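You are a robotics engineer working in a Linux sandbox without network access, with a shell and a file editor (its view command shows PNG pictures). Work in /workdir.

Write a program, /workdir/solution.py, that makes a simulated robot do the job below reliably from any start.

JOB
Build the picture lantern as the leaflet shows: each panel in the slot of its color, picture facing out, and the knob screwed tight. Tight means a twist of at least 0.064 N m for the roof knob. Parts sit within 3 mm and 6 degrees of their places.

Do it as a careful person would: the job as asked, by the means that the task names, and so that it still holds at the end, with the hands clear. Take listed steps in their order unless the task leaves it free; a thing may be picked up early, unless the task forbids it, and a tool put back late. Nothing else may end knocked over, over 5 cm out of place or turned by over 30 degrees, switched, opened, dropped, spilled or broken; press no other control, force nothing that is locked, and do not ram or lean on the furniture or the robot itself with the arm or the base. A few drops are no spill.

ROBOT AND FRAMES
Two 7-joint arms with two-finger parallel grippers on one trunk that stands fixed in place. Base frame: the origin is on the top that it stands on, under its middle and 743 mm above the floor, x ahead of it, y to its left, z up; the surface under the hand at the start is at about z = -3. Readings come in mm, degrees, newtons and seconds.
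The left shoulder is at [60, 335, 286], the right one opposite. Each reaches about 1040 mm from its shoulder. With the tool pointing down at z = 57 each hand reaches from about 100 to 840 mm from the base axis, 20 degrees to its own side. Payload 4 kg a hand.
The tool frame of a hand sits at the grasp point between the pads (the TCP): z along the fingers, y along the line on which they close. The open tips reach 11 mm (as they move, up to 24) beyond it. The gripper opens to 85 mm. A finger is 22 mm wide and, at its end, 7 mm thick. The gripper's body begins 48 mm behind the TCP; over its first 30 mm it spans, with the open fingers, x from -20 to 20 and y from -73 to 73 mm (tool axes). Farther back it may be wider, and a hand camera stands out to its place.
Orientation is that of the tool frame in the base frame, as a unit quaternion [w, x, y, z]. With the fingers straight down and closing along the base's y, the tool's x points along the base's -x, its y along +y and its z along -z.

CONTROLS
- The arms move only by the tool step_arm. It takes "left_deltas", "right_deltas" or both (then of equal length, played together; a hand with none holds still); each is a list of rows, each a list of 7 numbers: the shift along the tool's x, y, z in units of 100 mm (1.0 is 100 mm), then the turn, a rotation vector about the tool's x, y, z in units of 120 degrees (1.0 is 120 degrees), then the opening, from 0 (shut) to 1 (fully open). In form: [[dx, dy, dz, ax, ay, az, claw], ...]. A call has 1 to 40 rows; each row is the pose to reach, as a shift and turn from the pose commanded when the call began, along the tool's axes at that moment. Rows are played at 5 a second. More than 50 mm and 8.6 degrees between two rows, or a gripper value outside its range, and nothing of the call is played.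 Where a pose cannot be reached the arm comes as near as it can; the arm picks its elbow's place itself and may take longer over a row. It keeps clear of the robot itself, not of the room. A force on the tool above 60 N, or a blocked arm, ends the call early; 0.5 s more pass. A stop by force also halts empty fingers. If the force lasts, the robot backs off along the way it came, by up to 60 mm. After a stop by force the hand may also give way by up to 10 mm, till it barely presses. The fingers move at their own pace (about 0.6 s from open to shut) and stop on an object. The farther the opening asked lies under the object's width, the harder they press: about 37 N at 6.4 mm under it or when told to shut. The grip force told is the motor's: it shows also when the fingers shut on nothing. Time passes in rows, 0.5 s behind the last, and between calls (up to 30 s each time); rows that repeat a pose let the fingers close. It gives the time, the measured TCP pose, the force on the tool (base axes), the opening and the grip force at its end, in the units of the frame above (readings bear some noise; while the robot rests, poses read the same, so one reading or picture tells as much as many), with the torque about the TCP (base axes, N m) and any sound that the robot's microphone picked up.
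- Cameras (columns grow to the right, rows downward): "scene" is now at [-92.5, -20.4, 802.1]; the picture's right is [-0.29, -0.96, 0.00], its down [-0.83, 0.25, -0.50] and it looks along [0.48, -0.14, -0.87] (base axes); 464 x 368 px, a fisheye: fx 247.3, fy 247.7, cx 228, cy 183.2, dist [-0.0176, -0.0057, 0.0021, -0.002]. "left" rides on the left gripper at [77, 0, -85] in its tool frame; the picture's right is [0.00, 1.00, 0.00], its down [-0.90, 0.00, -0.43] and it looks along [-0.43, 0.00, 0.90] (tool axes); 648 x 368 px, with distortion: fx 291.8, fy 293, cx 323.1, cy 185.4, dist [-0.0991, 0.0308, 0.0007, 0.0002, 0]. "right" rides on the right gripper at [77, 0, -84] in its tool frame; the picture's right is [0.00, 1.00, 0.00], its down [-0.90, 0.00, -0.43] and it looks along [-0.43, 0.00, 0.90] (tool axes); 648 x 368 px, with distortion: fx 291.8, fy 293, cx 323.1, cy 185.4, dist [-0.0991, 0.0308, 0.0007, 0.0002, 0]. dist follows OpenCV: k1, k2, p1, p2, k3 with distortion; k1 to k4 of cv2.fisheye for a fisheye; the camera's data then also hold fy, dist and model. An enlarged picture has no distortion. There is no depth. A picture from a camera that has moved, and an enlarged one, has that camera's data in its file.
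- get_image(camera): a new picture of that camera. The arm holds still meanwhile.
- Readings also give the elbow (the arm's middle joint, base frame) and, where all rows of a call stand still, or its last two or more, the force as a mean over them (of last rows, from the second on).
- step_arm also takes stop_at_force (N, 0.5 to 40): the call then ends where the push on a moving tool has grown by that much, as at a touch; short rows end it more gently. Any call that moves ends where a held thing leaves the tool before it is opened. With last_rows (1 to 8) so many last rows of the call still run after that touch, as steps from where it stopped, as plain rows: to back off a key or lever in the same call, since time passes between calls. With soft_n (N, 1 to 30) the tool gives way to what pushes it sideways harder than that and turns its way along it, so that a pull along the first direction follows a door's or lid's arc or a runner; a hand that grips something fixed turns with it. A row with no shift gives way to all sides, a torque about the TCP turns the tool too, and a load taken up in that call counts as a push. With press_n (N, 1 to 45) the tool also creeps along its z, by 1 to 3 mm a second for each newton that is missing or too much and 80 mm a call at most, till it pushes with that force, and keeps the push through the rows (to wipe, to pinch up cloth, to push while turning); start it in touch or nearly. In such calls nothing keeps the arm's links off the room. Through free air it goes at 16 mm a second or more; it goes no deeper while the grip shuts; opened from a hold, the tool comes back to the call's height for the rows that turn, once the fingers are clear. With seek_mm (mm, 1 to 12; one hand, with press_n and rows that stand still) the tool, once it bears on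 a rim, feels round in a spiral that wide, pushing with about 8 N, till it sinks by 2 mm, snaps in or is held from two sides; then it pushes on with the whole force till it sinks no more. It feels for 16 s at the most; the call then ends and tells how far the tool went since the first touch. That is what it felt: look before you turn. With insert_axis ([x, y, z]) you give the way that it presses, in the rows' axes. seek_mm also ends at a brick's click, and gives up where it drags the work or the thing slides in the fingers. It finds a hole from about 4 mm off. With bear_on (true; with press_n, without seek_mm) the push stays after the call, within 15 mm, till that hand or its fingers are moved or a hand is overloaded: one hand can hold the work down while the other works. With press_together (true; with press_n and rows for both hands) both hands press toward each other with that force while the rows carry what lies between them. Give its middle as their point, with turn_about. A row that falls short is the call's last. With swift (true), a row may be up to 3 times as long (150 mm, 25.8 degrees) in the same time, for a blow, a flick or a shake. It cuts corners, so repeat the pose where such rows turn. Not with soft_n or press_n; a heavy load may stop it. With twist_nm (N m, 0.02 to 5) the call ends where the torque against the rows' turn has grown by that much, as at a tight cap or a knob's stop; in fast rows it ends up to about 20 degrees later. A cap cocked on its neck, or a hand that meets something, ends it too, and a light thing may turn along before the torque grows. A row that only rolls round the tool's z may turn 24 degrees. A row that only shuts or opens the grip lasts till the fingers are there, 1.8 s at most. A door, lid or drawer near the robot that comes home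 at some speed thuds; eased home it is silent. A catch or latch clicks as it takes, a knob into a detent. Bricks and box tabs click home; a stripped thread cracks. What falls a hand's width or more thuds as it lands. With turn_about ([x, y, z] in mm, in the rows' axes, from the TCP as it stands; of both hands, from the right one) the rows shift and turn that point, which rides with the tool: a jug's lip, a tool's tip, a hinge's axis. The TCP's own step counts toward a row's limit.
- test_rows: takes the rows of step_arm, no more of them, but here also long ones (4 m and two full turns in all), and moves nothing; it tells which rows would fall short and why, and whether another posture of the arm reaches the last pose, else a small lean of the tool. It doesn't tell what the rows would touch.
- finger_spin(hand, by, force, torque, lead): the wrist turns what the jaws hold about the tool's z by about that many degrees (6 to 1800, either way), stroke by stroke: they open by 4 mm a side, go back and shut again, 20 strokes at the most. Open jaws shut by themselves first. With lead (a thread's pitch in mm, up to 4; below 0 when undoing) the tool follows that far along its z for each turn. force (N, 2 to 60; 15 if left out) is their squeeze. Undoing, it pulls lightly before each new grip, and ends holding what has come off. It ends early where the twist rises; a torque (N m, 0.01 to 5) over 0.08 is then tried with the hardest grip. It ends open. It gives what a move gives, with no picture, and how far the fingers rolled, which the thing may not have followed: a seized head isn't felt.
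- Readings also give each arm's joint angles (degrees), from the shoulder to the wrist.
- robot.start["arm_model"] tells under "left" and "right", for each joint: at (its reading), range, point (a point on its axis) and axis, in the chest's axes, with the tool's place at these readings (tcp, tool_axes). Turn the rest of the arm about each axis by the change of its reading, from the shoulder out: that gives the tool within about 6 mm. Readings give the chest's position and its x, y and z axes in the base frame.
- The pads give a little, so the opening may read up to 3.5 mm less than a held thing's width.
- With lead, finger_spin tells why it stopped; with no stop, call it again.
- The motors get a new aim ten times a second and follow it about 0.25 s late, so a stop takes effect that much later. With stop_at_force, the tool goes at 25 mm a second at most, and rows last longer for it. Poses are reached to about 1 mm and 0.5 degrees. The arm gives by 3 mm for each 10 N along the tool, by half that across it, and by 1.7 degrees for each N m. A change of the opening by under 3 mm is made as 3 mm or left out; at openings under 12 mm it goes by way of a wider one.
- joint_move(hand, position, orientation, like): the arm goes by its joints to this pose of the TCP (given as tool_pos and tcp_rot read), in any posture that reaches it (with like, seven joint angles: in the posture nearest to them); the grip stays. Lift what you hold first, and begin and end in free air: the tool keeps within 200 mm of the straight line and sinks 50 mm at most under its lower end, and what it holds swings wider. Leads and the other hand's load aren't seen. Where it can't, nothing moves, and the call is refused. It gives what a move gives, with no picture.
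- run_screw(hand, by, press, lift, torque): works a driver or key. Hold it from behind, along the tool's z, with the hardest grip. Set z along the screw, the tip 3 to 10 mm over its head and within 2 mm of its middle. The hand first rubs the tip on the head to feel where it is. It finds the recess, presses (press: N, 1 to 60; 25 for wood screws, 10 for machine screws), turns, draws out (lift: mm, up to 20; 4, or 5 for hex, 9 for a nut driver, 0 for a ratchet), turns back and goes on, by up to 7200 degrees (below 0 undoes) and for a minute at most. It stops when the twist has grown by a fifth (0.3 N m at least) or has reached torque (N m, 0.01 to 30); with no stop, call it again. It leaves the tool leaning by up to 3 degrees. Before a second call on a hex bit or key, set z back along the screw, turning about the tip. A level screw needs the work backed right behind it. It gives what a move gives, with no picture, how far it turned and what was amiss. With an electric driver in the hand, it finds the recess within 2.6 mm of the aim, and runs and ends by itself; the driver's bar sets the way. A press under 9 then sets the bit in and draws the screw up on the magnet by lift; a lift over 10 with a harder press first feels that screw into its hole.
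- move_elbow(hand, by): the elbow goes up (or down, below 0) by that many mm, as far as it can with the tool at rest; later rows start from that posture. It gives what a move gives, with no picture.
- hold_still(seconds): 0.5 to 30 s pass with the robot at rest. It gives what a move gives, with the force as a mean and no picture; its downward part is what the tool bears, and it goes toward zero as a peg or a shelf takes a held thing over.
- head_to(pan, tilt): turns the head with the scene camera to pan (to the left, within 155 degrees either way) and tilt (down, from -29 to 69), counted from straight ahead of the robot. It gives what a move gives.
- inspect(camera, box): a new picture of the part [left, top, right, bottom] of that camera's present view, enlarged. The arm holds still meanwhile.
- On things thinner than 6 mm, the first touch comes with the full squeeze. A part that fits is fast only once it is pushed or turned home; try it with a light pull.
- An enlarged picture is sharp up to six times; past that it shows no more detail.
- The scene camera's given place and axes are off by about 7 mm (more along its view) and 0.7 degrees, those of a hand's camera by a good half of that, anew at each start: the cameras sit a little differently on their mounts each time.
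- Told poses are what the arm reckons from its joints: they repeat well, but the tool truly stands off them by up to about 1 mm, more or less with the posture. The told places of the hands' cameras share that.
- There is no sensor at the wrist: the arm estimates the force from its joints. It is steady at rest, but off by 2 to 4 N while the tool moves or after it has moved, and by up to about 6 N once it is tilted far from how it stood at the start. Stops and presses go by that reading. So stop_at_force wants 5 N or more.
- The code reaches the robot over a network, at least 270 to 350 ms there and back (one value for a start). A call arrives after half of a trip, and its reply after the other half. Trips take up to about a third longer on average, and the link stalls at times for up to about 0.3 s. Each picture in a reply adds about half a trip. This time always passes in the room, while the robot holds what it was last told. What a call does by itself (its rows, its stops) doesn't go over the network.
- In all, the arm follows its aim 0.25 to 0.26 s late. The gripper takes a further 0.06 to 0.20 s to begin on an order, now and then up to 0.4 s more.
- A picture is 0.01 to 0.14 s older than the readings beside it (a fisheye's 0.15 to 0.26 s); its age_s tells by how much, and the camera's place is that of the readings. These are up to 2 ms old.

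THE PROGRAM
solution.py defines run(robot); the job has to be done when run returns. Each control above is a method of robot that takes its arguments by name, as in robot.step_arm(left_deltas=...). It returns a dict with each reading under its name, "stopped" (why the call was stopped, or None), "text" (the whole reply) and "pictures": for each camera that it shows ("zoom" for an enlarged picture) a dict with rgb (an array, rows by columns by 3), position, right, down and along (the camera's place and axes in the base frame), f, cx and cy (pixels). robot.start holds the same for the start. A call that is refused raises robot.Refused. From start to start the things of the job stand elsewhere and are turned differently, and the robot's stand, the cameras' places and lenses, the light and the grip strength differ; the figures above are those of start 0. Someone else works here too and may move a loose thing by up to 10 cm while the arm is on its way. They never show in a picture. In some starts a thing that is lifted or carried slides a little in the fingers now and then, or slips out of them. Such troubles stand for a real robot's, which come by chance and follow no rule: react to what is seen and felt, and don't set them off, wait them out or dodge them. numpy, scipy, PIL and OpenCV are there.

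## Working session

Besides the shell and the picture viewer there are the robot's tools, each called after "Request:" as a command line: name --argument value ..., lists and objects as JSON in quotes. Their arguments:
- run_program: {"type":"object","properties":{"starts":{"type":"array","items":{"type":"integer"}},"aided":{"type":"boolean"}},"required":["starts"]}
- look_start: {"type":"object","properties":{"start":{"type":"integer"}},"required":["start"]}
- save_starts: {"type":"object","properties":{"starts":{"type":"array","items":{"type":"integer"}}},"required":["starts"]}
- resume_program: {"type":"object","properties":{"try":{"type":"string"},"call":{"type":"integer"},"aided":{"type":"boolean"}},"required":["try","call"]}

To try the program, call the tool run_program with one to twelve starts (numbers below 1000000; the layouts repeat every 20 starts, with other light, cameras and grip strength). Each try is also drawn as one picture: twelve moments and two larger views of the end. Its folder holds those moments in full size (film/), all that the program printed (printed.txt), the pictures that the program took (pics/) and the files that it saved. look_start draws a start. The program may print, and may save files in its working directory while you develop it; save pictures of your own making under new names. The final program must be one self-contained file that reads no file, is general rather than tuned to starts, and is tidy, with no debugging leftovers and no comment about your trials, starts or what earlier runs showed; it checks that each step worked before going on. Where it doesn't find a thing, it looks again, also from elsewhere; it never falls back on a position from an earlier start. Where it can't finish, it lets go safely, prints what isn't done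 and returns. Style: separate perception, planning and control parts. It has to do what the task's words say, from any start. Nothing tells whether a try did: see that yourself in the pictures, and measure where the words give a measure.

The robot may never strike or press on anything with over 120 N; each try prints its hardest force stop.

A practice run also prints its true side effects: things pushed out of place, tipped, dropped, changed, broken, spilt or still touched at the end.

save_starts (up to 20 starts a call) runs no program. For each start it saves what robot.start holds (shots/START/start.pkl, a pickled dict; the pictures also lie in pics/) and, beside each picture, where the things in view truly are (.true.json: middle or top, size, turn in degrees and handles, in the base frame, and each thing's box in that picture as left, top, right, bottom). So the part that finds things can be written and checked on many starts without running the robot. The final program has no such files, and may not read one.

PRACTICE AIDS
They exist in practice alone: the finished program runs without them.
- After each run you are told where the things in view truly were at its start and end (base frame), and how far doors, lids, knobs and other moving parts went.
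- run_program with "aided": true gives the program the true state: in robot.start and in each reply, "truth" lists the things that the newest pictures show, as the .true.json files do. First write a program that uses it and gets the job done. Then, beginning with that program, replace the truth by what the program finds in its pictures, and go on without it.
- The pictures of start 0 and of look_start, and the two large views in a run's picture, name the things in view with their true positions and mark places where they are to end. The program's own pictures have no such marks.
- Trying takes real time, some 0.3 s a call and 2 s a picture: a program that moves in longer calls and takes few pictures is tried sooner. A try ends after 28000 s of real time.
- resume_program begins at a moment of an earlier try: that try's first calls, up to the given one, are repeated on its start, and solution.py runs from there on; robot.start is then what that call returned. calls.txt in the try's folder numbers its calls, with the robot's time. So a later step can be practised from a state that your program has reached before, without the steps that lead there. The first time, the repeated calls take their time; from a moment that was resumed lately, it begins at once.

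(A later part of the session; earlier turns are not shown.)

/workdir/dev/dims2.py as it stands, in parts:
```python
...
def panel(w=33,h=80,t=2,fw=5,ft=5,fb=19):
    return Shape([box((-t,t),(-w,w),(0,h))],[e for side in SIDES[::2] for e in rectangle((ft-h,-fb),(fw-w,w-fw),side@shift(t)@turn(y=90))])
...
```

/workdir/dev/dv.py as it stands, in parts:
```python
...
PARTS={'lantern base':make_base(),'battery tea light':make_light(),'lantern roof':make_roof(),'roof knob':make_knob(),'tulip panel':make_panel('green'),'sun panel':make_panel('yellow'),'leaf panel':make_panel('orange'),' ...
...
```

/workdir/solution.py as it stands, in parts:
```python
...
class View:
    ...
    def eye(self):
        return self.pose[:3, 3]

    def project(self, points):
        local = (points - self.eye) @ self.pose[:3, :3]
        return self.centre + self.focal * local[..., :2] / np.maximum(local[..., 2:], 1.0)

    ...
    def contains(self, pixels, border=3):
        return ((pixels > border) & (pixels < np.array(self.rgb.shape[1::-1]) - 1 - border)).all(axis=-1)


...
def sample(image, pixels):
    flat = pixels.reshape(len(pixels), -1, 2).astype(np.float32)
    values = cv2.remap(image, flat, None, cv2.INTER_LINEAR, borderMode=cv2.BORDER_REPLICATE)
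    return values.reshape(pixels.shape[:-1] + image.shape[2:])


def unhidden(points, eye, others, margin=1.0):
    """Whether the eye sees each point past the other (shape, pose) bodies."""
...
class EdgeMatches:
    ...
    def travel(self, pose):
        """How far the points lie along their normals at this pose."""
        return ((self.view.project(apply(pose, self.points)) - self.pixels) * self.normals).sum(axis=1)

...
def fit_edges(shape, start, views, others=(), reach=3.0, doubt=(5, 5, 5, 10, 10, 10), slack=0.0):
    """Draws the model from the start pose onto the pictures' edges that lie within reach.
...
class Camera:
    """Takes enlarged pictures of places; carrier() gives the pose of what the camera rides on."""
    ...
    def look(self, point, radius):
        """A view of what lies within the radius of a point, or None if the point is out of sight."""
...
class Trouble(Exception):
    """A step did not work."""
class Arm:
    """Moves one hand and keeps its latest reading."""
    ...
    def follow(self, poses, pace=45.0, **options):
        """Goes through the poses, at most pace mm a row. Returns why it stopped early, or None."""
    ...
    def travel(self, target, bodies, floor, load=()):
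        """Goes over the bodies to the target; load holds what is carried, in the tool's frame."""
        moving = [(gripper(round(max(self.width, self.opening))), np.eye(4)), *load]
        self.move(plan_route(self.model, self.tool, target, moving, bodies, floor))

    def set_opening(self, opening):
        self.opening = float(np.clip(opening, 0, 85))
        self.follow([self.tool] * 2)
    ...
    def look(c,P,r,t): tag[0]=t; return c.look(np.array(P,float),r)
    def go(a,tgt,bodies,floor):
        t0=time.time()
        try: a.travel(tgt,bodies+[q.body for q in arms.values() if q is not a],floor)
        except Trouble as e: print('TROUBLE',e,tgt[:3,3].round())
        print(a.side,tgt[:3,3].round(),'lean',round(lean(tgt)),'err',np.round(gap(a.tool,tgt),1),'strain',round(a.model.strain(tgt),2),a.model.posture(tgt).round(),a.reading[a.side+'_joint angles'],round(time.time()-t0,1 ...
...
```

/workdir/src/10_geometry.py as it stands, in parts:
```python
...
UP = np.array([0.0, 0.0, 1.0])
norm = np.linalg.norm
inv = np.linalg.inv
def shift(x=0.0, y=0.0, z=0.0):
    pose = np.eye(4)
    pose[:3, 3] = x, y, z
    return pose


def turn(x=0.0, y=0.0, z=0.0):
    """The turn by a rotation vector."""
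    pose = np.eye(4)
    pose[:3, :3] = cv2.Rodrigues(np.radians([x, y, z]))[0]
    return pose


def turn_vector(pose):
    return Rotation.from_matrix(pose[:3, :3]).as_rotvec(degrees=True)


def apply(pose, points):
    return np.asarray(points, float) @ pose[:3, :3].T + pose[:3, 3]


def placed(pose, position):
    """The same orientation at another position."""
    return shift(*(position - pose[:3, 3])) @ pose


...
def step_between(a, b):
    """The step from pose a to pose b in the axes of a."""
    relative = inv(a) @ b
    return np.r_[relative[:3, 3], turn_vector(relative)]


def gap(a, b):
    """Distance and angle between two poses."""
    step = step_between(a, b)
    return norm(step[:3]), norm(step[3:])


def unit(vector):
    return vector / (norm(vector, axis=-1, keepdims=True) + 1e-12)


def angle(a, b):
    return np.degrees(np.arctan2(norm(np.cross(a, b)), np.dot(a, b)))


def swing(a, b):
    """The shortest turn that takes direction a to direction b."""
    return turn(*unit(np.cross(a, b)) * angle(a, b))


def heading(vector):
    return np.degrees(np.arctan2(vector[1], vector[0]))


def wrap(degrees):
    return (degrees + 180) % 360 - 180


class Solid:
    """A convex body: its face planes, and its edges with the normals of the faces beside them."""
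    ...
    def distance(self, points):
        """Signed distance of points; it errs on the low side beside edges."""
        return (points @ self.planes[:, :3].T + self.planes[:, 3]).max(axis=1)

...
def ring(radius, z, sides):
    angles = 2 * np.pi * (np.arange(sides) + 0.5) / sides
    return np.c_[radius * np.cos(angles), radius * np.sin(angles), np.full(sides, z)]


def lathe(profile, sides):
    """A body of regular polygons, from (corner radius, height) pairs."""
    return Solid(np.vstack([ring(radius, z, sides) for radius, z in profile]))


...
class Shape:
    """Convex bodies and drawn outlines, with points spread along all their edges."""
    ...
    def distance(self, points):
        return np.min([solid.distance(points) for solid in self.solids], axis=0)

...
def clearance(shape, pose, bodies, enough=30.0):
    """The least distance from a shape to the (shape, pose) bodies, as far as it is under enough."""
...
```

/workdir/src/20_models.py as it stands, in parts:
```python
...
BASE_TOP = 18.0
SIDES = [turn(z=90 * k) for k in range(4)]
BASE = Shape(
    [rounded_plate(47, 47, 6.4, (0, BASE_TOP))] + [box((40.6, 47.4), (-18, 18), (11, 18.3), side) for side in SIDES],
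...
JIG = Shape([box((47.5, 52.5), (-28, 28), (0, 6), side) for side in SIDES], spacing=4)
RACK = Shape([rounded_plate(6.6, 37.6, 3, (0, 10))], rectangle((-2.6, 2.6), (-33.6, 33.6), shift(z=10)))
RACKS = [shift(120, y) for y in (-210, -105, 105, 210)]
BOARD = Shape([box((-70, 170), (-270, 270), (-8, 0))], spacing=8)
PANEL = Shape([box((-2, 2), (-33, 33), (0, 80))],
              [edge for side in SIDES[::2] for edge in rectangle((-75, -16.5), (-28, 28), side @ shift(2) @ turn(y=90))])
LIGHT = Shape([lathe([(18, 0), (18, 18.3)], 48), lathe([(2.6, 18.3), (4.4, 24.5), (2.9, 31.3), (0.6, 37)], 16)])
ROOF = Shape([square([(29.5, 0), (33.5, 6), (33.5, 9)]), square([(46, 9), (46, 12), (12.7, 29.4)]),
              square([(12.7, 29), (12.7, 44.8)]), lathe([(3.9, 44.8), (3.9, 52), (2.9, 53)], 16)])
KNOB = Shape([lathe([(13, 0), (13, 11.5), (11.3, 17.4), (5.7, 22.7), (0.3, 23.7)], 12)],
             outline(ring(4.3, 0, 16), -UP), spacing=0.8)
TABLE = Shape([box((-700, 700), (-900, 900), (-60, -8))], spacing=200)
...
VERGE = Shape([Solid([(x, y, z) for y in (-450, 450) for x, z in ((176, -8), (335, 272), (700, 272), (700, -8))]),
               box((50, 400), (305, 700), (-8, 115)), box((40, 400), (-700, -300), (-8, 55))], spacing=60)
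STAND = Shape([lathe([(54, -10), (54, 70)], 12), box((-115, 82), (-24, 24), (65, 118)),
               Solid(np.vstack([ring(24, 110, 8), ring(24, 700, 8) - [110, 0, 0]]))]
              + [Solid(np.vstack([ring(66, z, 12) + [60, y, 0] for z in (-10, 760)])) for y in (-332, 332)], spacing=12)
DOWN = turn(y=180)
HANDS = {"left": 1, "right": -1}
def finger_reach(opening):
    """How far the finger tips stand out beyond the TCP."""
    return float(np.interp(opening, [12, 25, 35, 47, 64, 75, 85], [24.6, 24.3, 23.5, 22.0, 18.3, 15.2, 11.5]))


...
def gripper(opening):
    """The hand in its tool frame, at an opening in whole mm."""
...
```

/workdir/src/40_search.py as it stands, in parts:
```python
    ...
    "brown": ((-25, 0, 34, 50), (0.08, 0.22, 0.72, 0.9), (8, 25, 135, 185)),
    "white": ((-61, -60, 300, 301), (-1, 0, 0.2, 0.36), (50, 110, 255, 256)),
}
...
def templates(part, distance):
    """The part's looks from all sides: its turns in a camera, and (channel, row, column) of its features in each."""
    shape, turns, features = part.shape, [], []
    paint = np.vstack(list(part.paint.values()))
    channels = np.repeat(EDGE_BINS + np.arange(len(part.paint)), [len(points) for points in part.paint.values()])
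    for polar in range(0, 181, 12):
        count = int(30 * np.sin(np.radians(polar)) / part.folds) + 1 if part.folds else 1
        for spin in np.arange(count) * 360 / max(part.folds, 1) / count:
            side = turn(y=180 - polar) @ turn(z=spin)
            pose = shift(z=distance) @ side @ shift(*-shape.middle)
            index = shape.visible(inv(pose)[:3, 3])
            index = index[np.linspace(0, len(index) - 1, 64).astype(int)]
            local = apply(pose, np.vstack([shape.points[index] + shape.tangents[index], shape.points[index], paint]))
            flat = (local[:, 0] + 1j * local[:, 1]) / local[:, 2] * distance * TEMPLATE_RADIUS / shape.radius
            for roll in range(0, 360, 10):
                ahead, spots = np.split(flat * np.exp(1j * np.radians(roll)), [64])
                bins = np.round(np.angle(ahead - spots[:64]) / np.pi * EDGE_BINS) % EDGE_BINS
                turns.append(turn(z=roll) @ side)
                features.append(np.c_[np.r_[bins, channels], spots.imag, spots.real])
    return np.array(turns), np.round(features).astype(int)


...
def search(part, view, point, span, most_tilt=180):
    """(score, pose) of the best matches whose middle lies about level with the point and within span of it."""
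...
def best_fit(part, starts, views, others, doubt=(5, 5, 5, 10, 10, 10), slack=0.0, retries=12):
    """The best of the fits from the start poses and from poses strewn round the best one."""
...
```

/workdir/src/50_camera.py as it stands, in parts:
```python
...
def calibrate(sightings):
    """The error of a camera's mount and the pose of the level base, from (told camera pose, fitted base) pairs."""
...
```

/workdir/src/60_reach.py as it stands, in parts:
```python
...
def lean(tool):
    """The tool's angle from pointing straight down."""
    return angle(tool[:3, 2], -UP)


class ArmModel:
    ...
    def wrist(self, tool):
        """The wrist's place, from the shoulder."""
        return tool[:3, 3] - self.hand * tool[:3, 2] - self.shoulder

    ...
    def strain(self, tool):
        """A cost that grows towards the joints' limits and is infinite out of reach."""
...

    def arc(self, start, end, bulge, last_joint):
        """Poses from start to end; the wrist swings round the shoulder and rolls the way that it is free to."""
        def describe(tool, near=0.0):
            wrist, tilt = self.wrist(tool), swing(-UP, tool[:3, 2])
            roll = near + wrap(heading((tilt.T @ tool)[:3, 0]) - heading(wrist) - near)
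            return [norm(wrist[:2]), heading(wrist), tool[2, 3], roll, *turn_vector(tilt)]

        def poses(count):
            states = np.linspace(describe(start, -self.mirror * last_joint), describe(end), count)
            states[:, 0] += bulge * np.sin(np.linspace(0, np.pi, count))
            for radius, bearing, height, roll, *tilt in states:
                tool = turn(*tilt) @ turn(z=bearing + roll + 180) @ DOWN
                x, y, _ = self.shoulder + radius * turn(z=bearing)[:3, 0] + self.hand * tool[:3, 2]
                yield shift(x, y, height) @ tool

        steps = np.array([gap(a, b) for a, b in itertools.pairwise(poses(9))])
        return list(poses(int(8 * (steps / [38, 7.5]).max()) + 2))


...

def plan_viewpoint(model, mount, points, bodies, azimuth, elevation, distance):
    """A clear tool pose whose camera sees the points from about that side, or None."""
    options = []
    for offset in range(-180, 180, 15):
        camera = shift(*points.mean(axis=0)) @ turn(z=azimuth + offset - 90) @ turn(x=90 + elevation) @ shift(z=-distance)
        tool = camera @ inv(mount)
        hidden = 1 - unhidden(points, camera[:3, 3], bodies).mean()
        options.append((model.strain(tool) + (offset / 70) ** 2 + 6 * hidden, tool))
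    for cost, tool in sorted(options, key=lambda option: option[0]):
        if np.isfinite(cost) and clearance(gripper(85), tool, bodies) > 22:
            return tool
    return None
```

```bash
cd /workdir; cat > src/25_parts.py <<'E'


@dataclass(eq=False)
class Part:
    name: str
    shape: Shape
    paint: dict  # for each colour, points inside the part that show it
    folds: int  # how often it looks the same in one turn about z; 0 if it is round
    seat: "Place" = None
    pose: np.ndarray = None  # where it was last seen

    @property
    def body(self):
        return self.shape, self.pose

    @property
    def middle(self):
        return apply(self.pose, self.shape.middle)


@dataclass
class Place:
    """Where a part is to stand: a pose in the frame of its holder, and how deep it goes into that."""
    holder: Part
    offset: np.ndarray
    depth: float = 0.0

    @property
    def pose(self):
        return self.holder.pose @ self.offset

    def turned(self, degrees):
        return Place(self.holder, self.offset @ turn(z=degrees), self.depth)


class Bench:
    """The kit, and what is known of where its parts are."""

    def __init__(self):
        mark = np.linspace((43.8, -14, 17.5), (43.8, 14, 17.5), 6)
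        marks = {colour: apply(side, mark) for colour, side in SLOTS.items()}
        corners = [(0, -30.5, 13), (0, 30.5, 13), (0, 30.5, 77.5), (0, -30.5, 77.5), (0, -30.5, 13)]
        frame = np.vstack([np.linspace(a, b, 6, endpoint=False) for a, b in itertools.pairwise(corners)])
        pane = apply(shift(z=46) @ turn(y=90), ring(22, 0, 12))
        self.base = base = Part("base", BASE, marks | {"brown": ring(27, 17, 12)}, 1)
        self.light = Part("tea light", LIGHT, {"white": rings(10, (14, 5), (14, 15)), "amber": rings(4, (1.5, 24), (1.5, 28))},
                          0, Place(base, shift(z=13), 5))
        self.panels = [Part(f"{colour} panel", PANEL, {colour: frame, "beige": pane}, 2,
                            Place(base, side @ shift(36, 0, 4), 14)) for colour, side in SLOTS.items()]
        self.roof = Part("roof", ROOF, {"brown": rings(8, (44, 10), (32, 15), (12, 36))}, 4, Place(base, shift(z=75), 9))
        self.knob = Part("knob", KNOB, {"amber": rings(7, (10, 3), (10, 12), (5, 19))}, 0, Place(self.roof, shift(z=44.8), 8))
        self.parts = [self.light, *self.panels, self.roof, self.knob]
        self.board_turn = np.eye(4)

    @property
    def board(self):
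        return self.base.pose @ self.board_turn

    def racks(self):
        return [Part("rack", RACK, {}, 2, pose=self.board @ rack) for rack in RACKS]

    def standing(self, *without):
        """The bodies that can hide something."""
        things = [self.base, *self.parts, *self.racks()] if self.base.pose is not None else []
        return [(STAND, np.eye(4))] + [thing.body for thing in things if thing.pose is not None and not any(
            thing is other or (thing.name == other.name and gap(thing.pose, other.pose)[0] < 30) for other in without)]

    def obstacles(self, *without):
        return self.standing(*without) + [(shape, self.board) for shape in (TABLE, BOARD, JIG)]

    @property
    def verge(self):
        return [(VERGE, self.board)]
E
python - <<'E'
s=open('src/10_geometry.py').read()
s=s.replace('''def lathe(profile, sides):
    """A body of regular polygons, from (corner radius, height) pairs."""
    return Solid(np.vstack([ring(radius, z, sides) for radius, z in profile]))
''','''def rings(sides, *profile):
    return np.vstack([ring(radius, z, sides) for radius, z in profile])


def lathe(profile, sides):
    """A body of regular polygons, from (corner radius, height) pairs."""
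    return Solid(rings(sides, *profile))
''')
s=s.replace('''def wrap(degrees):''','''def tilt(pose):
    return angle(pose[:3, 2], UP)


def levelled(pose):
    return shift(*pose[:3, 3]) @ turn(z=heading(pose[:3, 0]))


def wrap(degrees):''')
open('src/10_geometry.py','w').write(s)
s=open('src/20_models.py').read()
s=s.replace('''BASE = Shape(''','''SLOTS = {"orange": SIDES[0], "blue": SIDES[1], "yellow": SIDES[3], "green": SIDES[2]}  # in the leaflet's order
BASE = Shape(''')
s=s.replace('''PANEL = Shape(''','''FIXTURES = Shape(BOARD.solids + BASE.solids + [Solid(apply(rack, RACK.corners)) for rack in RACKS], spacing=4)
PANEL = Shape(''')
open('src/20_models.py','w').write(s)
s=open('src/40_search.py').read()
s=s.replace('''    "white":''','''    "beige": ((-61, -60, 300, 301), (-1, 0, 0.42, 0.58), (10, 30, 255, 256)),
    "white":''')
s=s.replace('''    for polar in range(0, 181, 12):
        count = int(30 * np.sin(np.radians(polar)) / part.folds) + 1 if part.folds else 1''','''    step = 12 if part.folds else 18
    for polar in range(0, 181, step):
        count = int(30 * np.sin(np.radians(polar)) / part.folds) + 1 if part.folds else 1''').replace("for roll in range(0, 360, 10):","for roll in range(0, 360, 10 if part.folds else step):")
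s+='''

def recognise(part, view, point, others, most_tilt=180):
    """The part's best pose near a point, from one view."""
    starts = [pose for _, pose in search(part, view, point, 14 + part.shape.radius / 3, most_tilt)[:12]]
    return best_fit(part, starts, [view], others, doubt=(10, 10, 10, 15, 15, 15), retries=6)


def picture_side(pose, views, others):
    """Above 0 if the views show a panel's picture on its +x side, or its blank back on the other."""
    ys, zs = np.meshgrid(np.linspace(-22, 22, 45), np.linspace(24, 68, 45))
    points = apply(pose, np.dstack([0 * ys, ys, zs]))
    vote = 0.0
    for view in views:
        facing = unit(view.eye - points[22, 22]) @ pose[:3, 0]
        pixels = view.project(points)
        seen = view.contains(pixels) & unhidden(points.reshape(-1, 3), view.eye, others).reshape(ys.shape)
        if abs(facing) > 0.25 and seen.mean() > 0.7:
            grey = cv2.GaussianBlur(sample(view.tones, pixels)[..., 0], (0, 0), 0.7)
            drawn = grey < 0.83 * cv2.morphologyEx(grey, cv2.MORPH_CLOSE, np.ones((21, 21)))
            vote += facing * np.clip(drawn[seen].mean() - 0.08, -0.08, 0.12)
    return vote
'''
open('src/40_search.py','w').write(s)
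s=open('src/60_reach.py').read()
s=s.replace("wrist, tilt = self.wrist(tool)","wrist, slant = self.wrist(tool)").replace("(tilt.T @ tool)","(slant.T @ tool)").replace("turn_vector(tilt)","turn_vector(slant)").replace("*tilt","*slant")
open('src/60_reach.py','w').write(s)
E
cat > src/65_grasp.py <<'E'


# ======================================================================================
# Planning: grips, places and ways into the seats
# ======================================================================================

STANDOFF = 55.0


@dataclass
class Grip:
    tool: np.ndarray  # the tool's pose in the part's frame
    width: float
    opening: float  # on the way there
    cost: float


@dataclass
class Transfer:
    side: str
    grip: Grip
    place: Place
    final: bool  # whether the place is the part's seat


def pinches(point, spin, pitch, width, cost):
    """Grips that have a point of the part 4 mm inside the finger tips, with a wide and a narrow opening."""
    tool = shift(*point) @ turn(z=spin) @ turn(y=pitch) @ DOWN @ shift(z=4 - finger_reach(width))
    return [Grip(tool, width, min(width + room, 85), cost + extra) for room, extra in ((22, 0), (8, 0.4))]


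def grips_of(part):
    """All the ways to hold a part."""
    pitches, grips = range(-120, 121, 15), []
    if part.shape is PANEL:
        for spin, pitch in itertools.product((90, -90), range(-90, 91, 15)):
            point = apply(shift(z=44) @ turn(z=spin) @ turn(y=pitch), [0, 0, 18])
            grips += pinches(point, spin, pitch, 4, abs(pitch) / 30)
        for spin, pitch, depth, z in itertools.product((0, 180), pitches, (1.2, 5, 9), (62, 45, 28)):
            if abs(pitch) >= 30:
                sine, cosine = np.abs(turn(y=pitch)[[0, 2], 2])
                x = (11 * cosine + 4 * sine - depth) * np.sign(pitch) * (-1 if spin else 1)
                grips += pinches((x, 0, z), spin, pitch, 66, 3 - depth / 9 + (62 - z) / 100)
    elif part.shape is ROOF:
        for spin, pitch in itertools.product(range(0, 360, 90), range(-45, 46, 15)):
            grips += pinches((0, 0, 36 + abs(pitch) / 15), spin, pitch, 25.4, abs(pitch) / 40)
    else:
        low, high, width = (12, 14, 36) if part.shape is LIGHT else (7, 9.5, 25.5)
        level = heading(part.pose[2, :3])
        for spin, pitch in itertools.product(level + np.arange(0, 360, 15), pitches):
            z = np.interp(abs(pitch), [0, 20, 50, 90], [low, high, high, low])
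            grips += pinches((0, 0, z), spin, pitch, width, abs(pitch) / 60)
    return grips


def seats_of(part):
    """The part's seat in all the turns that are right."""
    step = 360 if part.shape is PANEL else 90 if part.folds else 15
    return [(0.0, part.seat.turned(spin)) for spin in range(0, 360, step)]


def free_spots(part, bench, count=3):
    """Places on the board, in the base's frame, that have the most room round them."""
    spots = np.array(list(itertools.product((-20, 10, 40), (-200, -160, -120, 120, 160, 200), [0.0])))
    room = np.min([shape.distance(apply(inv(pose) @ bench.board, spots + 8 * UP)) for shape, pose in bench.standing(part)], axis=0)
    chosen = []
    for spot in spots[np.argsort(-room)]:
        if all(norm(spot - other) > 65 for other in chosen):
            chosen.append(spot)
    return [bench.board_turn @ shift(*spot) for spot in chosen[:count]]


def rests_of(part, bench, tilts):
    """Places on the bare board where the part, turned up to one of the (tilt, cost), can be let go."""
    upright = placed(swing(part.pose[:3, 2], UP) @ part.pose, np.zeros(3))
    axis, places = unit(np.cross(UP, part.pose[:3, 2])), []
    for degrees, cost in tilts:
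        pose = turn(*axis * degrees) @ upright
        if part.shape is PANEL:
            pose = turn(y=-90 * np.sign(part.pose[2, 0]))
        pose = pose @ shift(*-part.shape.middle)
        pose = shift(z=2 - apply(pose, part.shape.corners)[:, 2].min()) @ pose
        for spot, spin in itertools.product(free_spots(part, bench), range(0, 360, 30)):
            place = Place(bench.base, spot @ turn(z=spin) @ pose)
            if clearance(part.shape, place.pose, bench.standing(part)) > 15:
                places.append((cost, place))
    return places


def stages_of(part, bench):
    """Lists of (cost, place) where a part can be set down to get a better grip on it, the most useful first."""
    if part.shape is PANEL:
        racks = [rack for rack in bench.racks() if clearance(PANEL, rack.pose, bench.standing(part, rack)) > 5]
        yield [(0.0, Place(rack, side, 10)) for rack in racks for side in SIDES[::2]]
        yield [(angle(place.pose[:3, 2], [1, 0, 0]) / 30, place) for _, place in rests_of(part, bench, [(90, 0)])]
    elif part.shape is ROOF:
        yield rests_of(part, bench, [(0, 0)])
    else:
        yield rests_of(part, bench, [(0, 0), (12, 0.4), (24, 2)])
        yield rests_of(part, bench, [(90, 0)])


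def reach_cost(model, tool):
    if lean(tool) > 62:
        return np.inf
    return model.strain(tool) + model.strain(tool @ shift(z=-STANDOFF)) + (lean(tool) / 50) ** 4 + lean(tool) / 100


def crowding_cost(tool, width, opening, part, bench):
    """A cost that grows as the hand, there and on its way there, comes near anything but the part."""
    hand, bodies = gripper(round(opening)), bench.obstacles(part)
    deepest = tool @ shift(z=finger_reach(width) - finger_reach(opening))
    room = clearance(hand, deepest, bodies, 8)
    if room < -0.5:
        return np.inf
    standoff = tool @ shift(z=-STANDOFF)
    way = [tool @ shift(z=-STANDOFF / 2), standoff, shift(z=50) @ standoff, shift(z=100) @ standoff]
    beside = min(clearance(hand, pose, bench.standing(part), 15) for pose in [deepest, *way])
    if beside < -0.5:
        return np.inf
    trespass = 12 - min(clearance(hand, pose, bench.verge, 12) for pose in (tool, standoff))
    return max(0, 1 - room) + (1 - beside / 15) ** 2 + trespass / 6


def cheapest(options, further_cost, count=1):
    """The best of the (cost, option) pairs once a further cost, dear to work out and never negative, is added."""
    best = []
    for cost, option in sorted(options, key=lambda pair: pair[0]):
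        if not np.isfinite(cost) or (len(best) == count and cost >= best[-1][0]):
            break
        total = cost + further_cost(option)
        if np.isfinite(total):
            best = sorted(best + [(total, option)], key=lambda pair: pair[0])[:count]
    return best


def plan_transfer(part, bench, models, preferred):
    """Hand, grip and place that bring a part to its seat, or else to where it can be gripped better."""
    def pick_cost(pick):
        return crowding_cost(part.pose @ pick[1].tool, pick[1].width, pick[1].opening, part, bench)

    def suits_seat(grip):
        """The knob is screwed about the tool's axis, and a panel's edges must stay free."""
        return lean(grip.tool) < (1 if part.shape is KNOB else 50) and grip.width < 60

    picks = [(grip.cost + reach_cost(model, part.pose @ grip.tool) + 0.3 * (side != preferred), (side, grip))
             for grip in grips_of(part) for side, model in models.items()]
    for stage, places in enumerate(itertools.chain([seats_of(part)], stages_of(part, bench))):
        plans = []
        kinds = {}
        for cost, (side, grip) in picks:
            if stage or suits_seat(grip):
                kinds.setdefault((side, grip.width, *grip.tool[2, :3].round(2)), []).append((cost, (side, grip)))
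        for cost, (side, grip) in itertools.chain(*(cheapest(kind, pick_cost, 2) for kind in kinds.values())):
            options = [(cost + extra + reach_cost(models[side], place.pose @ grip.tool), place) for extra, place in places]
            for total, place in cheapest(options, lambda place: crowding_cost(
                    place.pose @ grip.tool, grip.width, grip.width + 10, part, bench)):
                plans.append((total, Transfer(side, grip, place, stage == 0)))
        if plans:
            return min(plans, key=lambda plan: plan[0])[1]
    raise Trouble(f"no hand can get at the {part.name}")


def way_in(part, place):
    """The part's poses from just over the rim down into its place, wiggling where it enters."""
    rim = place.pose @ shift(z=place.depth)
    wiggle = [shift(*ring(0.5, z, 5)[k % 5]) for k, z in enumerate(np.arange(0.5, -2.5, -0.15))]
    return [rim @ pose for pose in (shift(z=3), *wiggle, shift(z=-3), shift(z=-place.depth - 0.5))]
E
cat > src/80_job.py <<'E'


# ======================================================================================
# The job
# ======================================================================================

class Lookout:
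    """Finds and measures things, moving the cameras as needed."""

    def __init__(self, robot, arms, bench):
        self.arms, self.bench = arms, bench
        robot.head_to(pan=0, tilt=66)
        self.head = Camera(robot, "scene", robot.get_image(camera="scene")["pictures"]["scene"])

    @property
    def level(self):
        """The height of the board's top."""
        return 0.0 if self.bench.base.pose is None else self.bench.base.pose[2, 3]

    def other(self, arm):
        return next(other for other in self.arms.values() if other is not arm)

    def surroundings(self, arm, *without):
        known = self.bench.base.pose is not None
        return [self.other(arm).body] + (self.bench.obstacles(*without) + self.bench.verge if known else self.bench.standing())

    def send(self, arm, tool):
        arm.travel(tool, self.surroundings(arm), self.level + 180)

    def park(self, *arms):
        for arm in arms or self.arms.values():
            if max(gap(arm.tool, arm.model.parked)) > 10:
                self.send(arm, arm.model.parked)

    def aim(self, arm, points, azimuth, elevation, distance, *subjects):
        """Brings a hand's camera to bear on the points; returns whether there was room for that."""
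        tool = plan_viewpoint(arm.model, arm.camera.mount, points, self.bench.standing(*subjects), self.surroundings(arm),
                              azimuth, elevation, distance)
        if tool is not None:
            arm.opening = 85.0
            self.send(arm, tool)
        return tool is not None

    def overviews(self):
        """Views of the table with the points to search round: from the head, and then from the hands."""
        grid = np.array(list(itertools.product((50, 220, 390), (85, 255, 425), [self.level + 15])))
        yield [(self.head.look(np.array([230, 230 * side, self.level]), 270), grid * [1, side, 1]) for side in (1, -1)], self.head
        for x, y in itertools.product((250, 80, 400, -60), (-170, 170, -440, 440)):
            arm, centre = self.arms["left" if y > 0 else "right"], np.array([x, y, self.level + 15])
            self.park(self.other(arm))
            if self.aim(arm, centre + ring(80, 0, 8), heading(centre - arm.model.shoulder), 65, 420):
                yield [(arm.camera.look(centre, 190), centre + ring(115, 0, 4))], arm.camera

    def candidates(self, part, most_tilt=180):
        """Sightings of a part, each with its view: where it was last seen, then anywhere on the table."""
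        def closer_look(camera, point):
            view = camera.look(point, part.shape.radius + 30)
            if view is not None:
                sighting = recognise(part, view, point, others, most_tilt)
                if sighting.merit > 0.42:
                    yield sighting, view

        others = self.bench.standing(part)
        if part.pose is not None:
            yield from (pair for pair in closer_look(self.head, part.middle) if pair[0].merit > 0.55)
        for views, camera in self.overviews():
            matches = [match for view, points in views for point in points for match in search(part, view, point, 95, most_tilt)]
            spots = []
            for _, pose in sorted(matches, key=lambda match: -match[0] * self.likelihood(part, match[1])):
                middle = apply(pose, part.shape.middle)
                if all(norm(middle - spot) > part.shape.radius + 10 for spot in spots):
                    spots.append(middle)
            found = [pair for spot in spots[:4] for pair in closer_look(camera, spot)]
            yield from sorted(found, key=lambda pair: -pair[0].merit * self.likelihood(part, pair[0].pose))

    def likelihood(self, part, pose):
        """Lower for a pose in which the part would share its room with something else."""
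        if part is self.bench.base:
            return 1.0
        middle = apply(pose, [part.shape.middle])
        bodies = self.bench.standing(part) + self.bench.verge
        return 0.7 if any(shape.distance(apply(inv(place), middle))[0] < 0 for shape, place in bodies) else 1.0

    def find_base(self):
        """Finds the base and the board, and learns from them how the cameras really sit."""
        bench, base = self.bench, self.bench.base
        sighting, _ = next(self.candidates(base, most_tilt=15), (None, None))
        if sighting is None:
            raise Trouble("the base was not found")
        base.pose = levelled(sighting.pose)
        self.park()
        view = self.head.look(base.middle, 300)
        fits = [(fit_edges(FIXTURES, base.pose @ side, [view], [(STAND, np.eye(4))], 8, (5, 5, 10, 1, 1, 1)), side) for side in SIDES]
        board, bench.board_turn = max(fits, key=lambda pair: pair[0].support)
        for arm in self.arms.values():
            pairs = []
            for aside, elevation in ((-90, 88), (-80, 42), (0, 65), (80, 42), (90, 88)):
                azimuth = heading(base.middle - arm.model.shoulder) + aside * arm.model.mirror
                if self.aim(arm, apply(base.pose, ring(45, BASE_TOP, 8)), azimuth, elevation, 280, base):
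                    hand_view = arm.camera.look(base.middle, 80)
                    sighting = recognise(base, hand_view, base.middle, [], most_tilt=15)
                    if sighting.edges > 0.7:
                        pairs.append((hand_view.told, sighting.pose))
            if len(pairs) < 3:
                raise Trouble(f"the {arm.side} camera did not see the base well")
            arm.camera.correction, base.pose = calibrate(pairs)
            self.park(arm)
        self.head.correction = inv(view.told) @ bench.board @ inv(board.pose) @ view.told

    def take_stock(self, parts):
        """Notes from the head where the base and the loose parts are now."""
        bench, base = self.bench, self.bench.base
        self.park()
        view = self.head.look(base.middle, 100)
        sighting = best_fit(base, [base.pose], [view], bench.standing(base), doubt=(8, 8, 0.01, 0.01, 0.01, 4))
        if sighting.edges > 0.6:
            base.pose = levelled(sighting.pose)
        for part in parts:
            if part.shape is PANEL and (part.pose is None or tilt(part.pose) < 10):
                self.look_in_racks(part)
            if part.pose is None:
                sighting, _ = next(self.candidates(part), (None, None))
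                part.pose = sighting and sighting.pose
                self.park()

    def look_in_racks(self, panel):
        views = [self.head.look(apply(self.bench.board, [120, y, 40]), 100) for y in (-160, 160)]
        starts = [rack.pose @ shift(z=5) @ turn(y=lean) @ shift(z=-5) for rack in self.bench.racks() for lean in (-6, 0, 4)]
        sighting = best_fit(panel, starts, views, self.bench.standing(panel), doubt=(2, 2, 1, 1, 6, 1))
        panel.pose = sighting.pose if sighting.merit > 0.55 and sighting.paint > 0.6 else None

    def examine(self, part):
        """Measures a loose part from two sides; returns the arm that looked."""
        for rough, first_view in self.candidates(part):
            part.pose = rough.pose
            middle, others = part.middle, self.bench.standing(part)
            arm = min(self.arms.values(), key=lambda arm: arm.model.awkwardness(middle))
            self.park(self.other(arm))
            views, starts = [], [rough.pose]
            for aside in (50, -50):
                azimuth = heading(middle - arm.model.shoulder) + aside * arm.model.mirror
                if self.aim(arm, middle + ring(10, 0, 6), azimuth, 48, 320, part):
                    views.append(arm.camera.look(middle, part.shape.radius + 25))
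                    starts.append(recognise(part, views[-1], middle, others).pose)
            views += [first_view] * (len(views) < 2)
            sighting = best_fit(part, starts, views, others, slack=0.2, retries=20)
            if sighting.merit > 0.42:
                flipped = part.shape is PANEL and picture_side(sighting.pose, views + [first_view], others) < 0
                part.pose = sighting.pose @ turn(z=180 * flipped)
                return arm
            self.park()
        part.pose = None
        raise Trouble(f"the {part.name} was not found")

    def confirm(self, arm, part):
        """A last look from the hand that is about to take the part."""
        view = arm.camera.look(part.middle, part.shape.radius + 10)
        if view is not None:
            others = self.bench.standing(part) + [arm.body]
            sighting = best_fit(part, [part.pose], [view], others, doubt=(1, 1, 1, 0.5, 0.5, 0.5), retries=4)
            if sighting.edges < 0.45:
                raise Trouble(f"the {part.name} has moved")
            part.pose = sighting.pose

    def measure(self, part, holder):
        """Fits a part and its holder in the same views, so that the errors of the cameras' places cancel."""
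        corners = np.vstack([apply(thing.pose, thing.shape.corners) for thing in (part, holder)])
        centre = (corners.min(axis=0) + corners.max(axis=0)) / 2
        cameras = [self.head] + [arm.camera for arm in self.arms.values() if norm(arm.camera.pose[:3, 3] - centre) < 480]
        views = [view for camera in cameras if (view := camera.look(centre, 0.9 * norm(corners - centre, axis=1).max()))]
        hands = [arm.body for arm in self.arms.values()]
        others = self.bench.standing(holder) + hands
        sighting = best_fit(holder, [holder.pose], views, others, doubt=(6, 6, 1, 0.05, 0.05, 3), slack=0.4, retries=4)
        if sighting.edges < 0.5:
            raise Trouble(f"the {holder.name} is not where it was")
        holder.pose = levelled(sighting.pose)
        for view in views:
            fit = fit_edges(holder.shape, holder.pose, [view], others, 2, (1, 1, 1, 0.1, 0.1, 0.2))
            if fit.support > 0.55:
                view.pose = holder.pose @ inv(fit.pose) @ view.pose
        sighting = best_fit(part, [part.pose], views, self.bench.standing(part) + hands, retries=16)
        if sighting.edges < 0.45:
            raise Trouble(f"the {part.name} is not where it should be")
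        part.pose = sighting.pose


def misfit(part, place):
    """How far a part's foot is beside and above its place, and by how much the part is turned from it."""
    step = step_between(place.pose, part.pose)
    return norm(step[:2]), step[2], norm(step[3:]) if part.folds else angle(part.pose[:3, 2], place.pose[:3, 2])


class Builder:
    def __init__(self, robot):
        self.robot, self.bench = robot, Bench()
        self.arms = {side: Arm(robot, side) for side in HANDS}
        self.lookout = Lookout(robot, self.arms, self.bench)
        self.pending = list(self.bench.parts)

    def build(self):
        self.lookout.park()
        self.lookout.find_base()
        while self.pending:
            self.install(self.pending[0])
            self.pending.pop(0)

    def install(self, part):
        for _ in range(8):
            try:
                self.lookout.take_stock(self.pending)
                if self.transfer(part):
                    return
            except Trouble as trouble:
                print(f"Trying again: {trouble}.")
                self.let_go()
        raise Trouble(f"the {part.name} could not be fitted")

    def transfer(self, part):
        """Takes a part to its seat or to a place on the way there; returns whether it is seated."""
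        looker = self.lookout.examine(part)
        plan = plan_transfer(part, self.bench, {side: arm.model for side, arm in self.arms.items()}, looker.side)
        arm, place = self.arms[plan.side], plan.place
        self.lookout.park(self.lookout.other(arm))
        self.pick(arm, part, plan.grip)
        self.carry(arm, part, place)
        if place.depth:
            self.insert(arm, part, place)
        else:
            self.guide(arm, part, [shift(z=-3) @ place.pose], pace=4, stop_at_force=6)
        if plan.final and part is self.bench.knob:
            self.tighten(arm)
        self.release(arm)
        if plan.final:
            self.lookout.measure(part, place.holder)
            beside, above, turned = misfit(part, place)
            if beside > 2 or abs(above) > 2 or turned > 4:
                raise Trouble(f"the {part.name} does not sit right")
        return plan.final

    def pick(self, arm, part, grip):
        arm.opening = grip.opening
        self.lookout.send(arm, part.pose @ grip.tool @ shift(z=-STANDOFF))
        self.lookout.confirm(arm, part)
        tool = part.pose @ grip.tool
        arm.follow([tool], pace=5, stop_at_force=8)
        if gap(arm.tool, tool)[0] > 3:
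            raise Trouble(f"the {arm.side} hand met something on its way to the {part.name}")
        arm.set_opening(grip.width - 10)
        if not grip.width - 4 < arm.width < grip.width + 3 or arm.width < 1:
            raise Trouble(f"the {arm.side} hand did not get hold of the {part.name}")
        part.pose = arm.tool @ inv(grip.tool)
        way = part.pose[:3, 2] if tilt(part.pose) < 10 else UP
        self.guide(arm, part, [shift(*22 * way) @ part.pose], pace=8)

    def guide(self, arm, part, poses, **options):
        """Leads the held part through the poses."""
        hold, width = inv(part.pose) @ arm.tool, arm.width
        stopped = arm.follow([pose @ hold for pose in poses], **options)
        part.pose = arm.tool @ inv(hold)
        if arm.width < width - max(1.5, 0.1 * width) or "left the tool" in str(stopped):
            raise Trouble(f"the {part.name} slipped out of the fingers")
        return stopped

    def carry(self, arm, part, place):
        hold = inv(part.pose) @ arm.tool
        outside = shift(10) if part.shape is PANEL and place.holder is self.bench.base and place.depth else np.eye(4)
        over = shift(z=place.depth + 16) @ place.pose @ outside
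        arm.travel(over @ hold, self.lookout.surroundings(arm, part), self.lookout.level, [(part.shape, inv(hold))])
        part.pose = arm.tool @ inv(hold)

    def insert(self, arm, part, place):
        """Lines the held part up with its place under the eyes of all cameras, and eases it in."""
        watcher = self.lookout.other(arm)
        points = apply(place.pose, ring(12, place.depth + 10, 6))
        self.lookout.aim(watcher, points, 55 * watcher.model.mirror, 38, 380, part)
        for _ in range(4):
            for _ in range(4):
                self.lookout.measure(part, place.holder)
                if not part.folds:
                    part.pose = part.pose @ turn(z=step_between(part.pose, place.pose)[5])
                start, *way = way_in(part, place)
                if max(gap(part.pose, start)) < 1.0:
                    break
                self.guide(arm, part, [start], pace=5, stop_at_force=8)
            self.guide(arm, part, way, pace=2, stop_at_force=6)
            self.lookout.measure(part, place.holder)
            if misfit(part, place)[1] < (place.depth if part is self.bench.knob else 1.5):
                return
            self.guide(arm, part, [shift(z=place.depth + 4 - misfit(part, place)[1]) @ part.pose], pace=4)
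        raise Trouble(f"the {part.name} did not go in")

    def tighten(self, arm):
        pass

    def release(self, arm):
        arm.set_opening(arm.width + 11)
        arm.follow([arm.tool @ shift(z=-STANDOFF)], pace=12)

    def let_go(self):
        for arm in self.arms.values():
            if arm.opening < 85:
                if arm.width > arm.opening + 1:
                    arm.follow([placed(arm.tool, np.r_[arm.tool[:2, 3], self.lookout.level])], pace=5, stop_at_force=6)
                self.release(arm)


def run(robot):
    builder = Builder(robot)
    try:
        builder.build()
    except Trouble as trouble:
        print(f"Stopped: {trouble}. Not done: {', '.join(part.name for part in builder.pending)}.")
    builder.lookout.park()
E
python - <<'E'
s=open('/workdir/src/60_reach.py').read()
s=s.replace('''    def arc(self''','''    def awkwardness(self, point):
        """How badly a point suits this arm for work from above."""
        away = point - self.shoulder
        return min(self.strain(shift(*point) @ turn(z=heading(away) + 180) @ DOWN), 3) + norm(away) / 200

    def arc(self''')
s=s.replace("def plan_viewpoint(model, mount, points, bodies,","def plan_viewpoint(model, mount, points, screens, bodies,").replace("unhidden(points, camera[:3, 3], bodies)","unhidden(points, camera[:3, 3], screens)")
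open('/workdir/src/60_reach.py','w').write(s)
s=open('/workdir/dev/dv.py').read()
a=s.index('PARTS='); b=s.index('\n',a)
s=s[:a]+"BN=Bench(); PARTS={'lantern base':BN.base,'battery tea light':BN.light,'lantern roof':BN.roof,'roof knob':BN.knob,'tulip panel':BN.panels[3],'sun panel':BN.panels[2],'leaf panel':BN.panels[0],'snowflake panel':BN.panels[1]}"+s[b:]
open('/workdir/dev/dv.py','w').write(s)
E
cat > dev/debug.py <<'E'


# ---- development logging ----
import time, pickle, traceback
np.set_printoptions(precision=2, suppress=True, linewidth=200, legacy='1.25')
_LOG = open('log.txt', 'w'); _N = [0]; _T = [0.0]; _TRUTH = {}; _B = [None]
_NAMES = {'base': 'lantern base', 'tea light': 'battery tea light', 'roof': 'lantern roof', 'knob': 'roof knob', 'green panel': 'tulip panel', 'yellow panel': 'sun panel', 'orange panel': 'leaf panel', 'blue panel': 'snowflake panel'}
def log(*a): print(f'[{_N[0]} {_T[0]:.0f}s]', *a, file=_LOG, flush=True)
def _ps(p): return 'None' if p is None else f"{p[:3,3].round(1)} yaw {heading(p[:3,0]):.1f} tilt {tilt(p):.1f}"
def _tr(part):
    t = _TRUTH.get(_NAMES.get(part.name))
    return '' if t is None or part.pose is None else f"| vs truth {(part.middle - t['centre']).round(1)} tilt {t['tilt']}"
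class _Spy:
    def __init__(s, r): s.r = r; s.start = r.start; s.Refused = r.Refused
    def __getattr__(s, n):
        def f(**k):
            _N[0] += 1
            o = getattr(s.r, n)(**k)
            _T[0] = o.get('time_s', _T[0])
            for t in o.get('truth', []): _TRUTH[t['name']] = t
            if o.get('stopped'): log('   STOP', n, o['stopped'])
            for line in o['text'].split('\n'):
                if 'sound' in line or 'heard' in line: log('   SOUND', line)
            if n in ('finger_spin', 'joint_move', 'move_elbow'): log('  ', n, k, [l for l in o['text'].split('\n') if not l.startswith(('left_', 'right_', 'chest', 'head', 'time'))])
            return o
        return f
def _wrap(owner, name, after=None, before=None):
    g = globals(); f = getattr(owner, name) if owner else g[name]
    def w(*a, **k):
        if before: before(*a, **k)
        r = f(*a, **k)
        if after: after(r, *a, **k)
        return r
    setattr(owner, name, w) if owner else g.__setitem__(name, w)
_LAST = []
_wrap(None, 'best_fit', lambda r, part, *a, **k: _LAST.append(f'{r.edges:.2f}/{r.paint:.2f}'))
_wrap(None, 'recognise', lambda r, part, *a, **k: part.name != 'base' and log('  recognise', part.name, _ps(r.pose), _LAST[-1]))
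_wrap(None, 'picture_side', lambda r, *a: log('  picture_side', round(r, 3)))
_wrap(None, 'calibrate', lambda r, s, *a: log('calibrate', len(s), step_between(np.eye(4), r[0]), _ps(r[1])))
_wrap(None, 'plan_transfer', lambda r, part, *a: log('plan', r.side, 'final', r.final, 'w', r.grip.width, r.grip.opening, 'pitch', round(lean(r.grip.tool)), 'leans', round(lean(part.pose @ r.grip.tool)), round(lean(r.place.pose @ r.grip.tool)), 'to', r.place.holder.name, _ps(r.place.pose)))
_wrap(Lookout, 'find_base', lambda r, s: log('head', step_between(np.eye(4), s.head.correction), 'turn', heading(s.bench.board_turn[:3, 0]), _tr(s.bench.base)))
_wrap(Lookout, 'examine', lambda r, s, p: log('examine', p.name, _ps(p.pose), _LAST[-1], _tr(p)))
_wrap(Lookout, 'confirm', lambda r, s, a, p: log('confirm', _ps(p.pose), _LAST[-1], _tr(p)))
def _rel(p, h):
    if p.seat and h is p.seat.holder:
        q = inv(p.seat.pose) @ p.pose; return np.r_[q[:3, 3], turn_vector(swing(UP, q[:3, 2]))[:2], wrap(heading(q[:3, 0]) * p.folds) / max(p.folds, 1)]
    return step_between(h.pose, p.pose)
_wrap(Lookout, 'measure', lambda r, s, p, h, *a, **k: log('  measure', p.name, _rel(p, h), _LAST[-2:], h.name, _ps(h.pose)))
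def _force(a): return f"F {np.array(a.reading[a.side + '_force'])} w {a.width}"
_wrap(Builder, 'guide', lambda r, s, a, p, poses, **k: log('  guide', len(poses), 'short', step_between(poses[-1], p.pose), _force(a)))
_wrap(Arm, 'travel', lambda r, a, t, *x, **k: log('  travel', a.side, t[:3, 3].round(), 'lean', round(lean(t)), np.round(a.joints).astype(int)))
def _save(tag):
    b = _B[0]
    pickle.dump(dict(poses={p.name: p.pose for p in [b.bench.base] + b.bench.parts}, corr={c.name: c.correction for c in [b.lookout.head] + [a.camera for a in b.arms.values()]},
                     pending=[p.name for p in b.pending], openings={h: a.opening for h, a in b.arms.items()}, start=b.robot.start, head=b.lookout.head.lens), open(f'state_{_N[0]}_{tag}.pkl', 'wb'))
_wrap(Builder, 'transfer', before=lambda s, p: (_B.__setitem__(0, s), log('=== transfer', p.name), _save(p.name.split()[0])))
_print = print
def print(*a, **k):
    _print(*a, **k)
    if 'file' not in k: log('PRINT', *a, _LAST[-2:])
_run = run
def run(robot):
    t0 = time.time()
    try: _run(_Spy(robot))
    finally: log('real time', round(time.time() - t0), 'cpu', round(time.process_time()))
E
cat > dev/mk.sh <<'E'
cd /workdir; cat src/*.py "$@" > solution.py; python -m py_compile solution.py && wc -l solution.py
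E
sh dev/mk.sh dev/debug.py
```

```text
1391 solution.py
```

Request:
run_program --starts '[13]' --aided true

```text
start 13: the program ran to its end; ended at 297 s after 182 calls; force stops 0; side effects: none; picture: runs/010_start13/film.png
truly, at the start (base frame, mm): tulip panel middle [387.0, -153.0, 47.0], turned -94.0 degrees; sun panel middle [407.0, 161.0, 47.0], turned -94.0 degrees; leaf panel middle [400.0, 57.0, 47.0], turned -94.0 degrees; snowflake panel middle [380.0, -258.0, 47.0], turned -94.0 degrees; battery tea light middle [286.0, 209.0, 25.0], turned -119.0 degrees; lantern roof middle [289.0, -166.0, 33.0], turned 43.0 degrees; roof knob middle [230.0, -297.0, 19.0], turned -171.0 degrees; folded yellow t-shirt middle [442.0, -494.0, 38.0], turned -93.0 degrees; folded yellow t-shirt middle [453.0, -502.0, 17.0], turned -95.0 degrees; lantern leaflet middle [579.0, -87.0, 131.0], turned -89.0 degrees; shirts board middle [441.0, -497.0, 3.0], turned -94.0 degrees; lantern board middle [326.0, -44.0, 9.0], turned -94.0 degrees; lantern base middle [276.0, -40.0, 16.0], turned -94.0 degrees; yellow t-shirt middle [483.0, 384.0, 32.0], its own corners (two of the hem, then the upper outer ends) [[485.0, 318.0, 0.0], [484.0, 367.0, 0.0], [585.0, 411.0, 0.0], [407.0, 335.0, 0.0]], the middle of its top edge [501.0, 461.0, 0.0], 19% lying open
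truly, at the end (base frame, mm): tulip panel middle [387.0, -153.0, 47.0], turned -94.0 degrees; sun panel middle [407.0, 161.0, 47.0], turned -94.0 degrees; leaf panel middle [400.0, 57.0, 47.0], turned -94.0 degrees; snowflake panel middle [380.0, -258.0, 47.0], turned -94.0 degrees; battery tea light middle [286.0, 209.0, 25.0], turned -119.0 degrees; lantern roof middle [289.0, -166.0, 33.0], turned 43.0 degrees; roof knob middle [230.0, -297.0, 19.0], turned -171.0 degrees; folded yellow t-shirt middle [442.0, -494.0, 38.0], turned -93.0 degrees; folded yellow t-shirt middle [453.0, -502.0, 17.0], turned -95.0 degrees; yellow t-shirt middle [483.0, 384.0, 32.0], its own corners (two of the hem, then the upper outer ends) [[485.0, 318.0, 0.0], [484.0, 367.0, 0.0], [585.0, 411.0, 0.0], [407.0, 335.0, 0.0]], the middle of its top edge [501.0, 461.0, 0.0], 19% lying open; shirts board middle [441.0, -497.0, 3.0], turned -94.0 degrees
Trying again: the tea light has moved.
Trying again: the tea light has moved.
Trying again: the left hand fell short.
Trying again: the left hand fell short.
Trying again: the left hand fell short.
Trying again: the left hand fell short.
Trying again: the left hand fell short.
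Trying again: the left hand fell short.
Stopped: the tea light could not be fitted. Not done: tea light, orange panel, blue panel, yellow panel, green panel, roof, knob.
```

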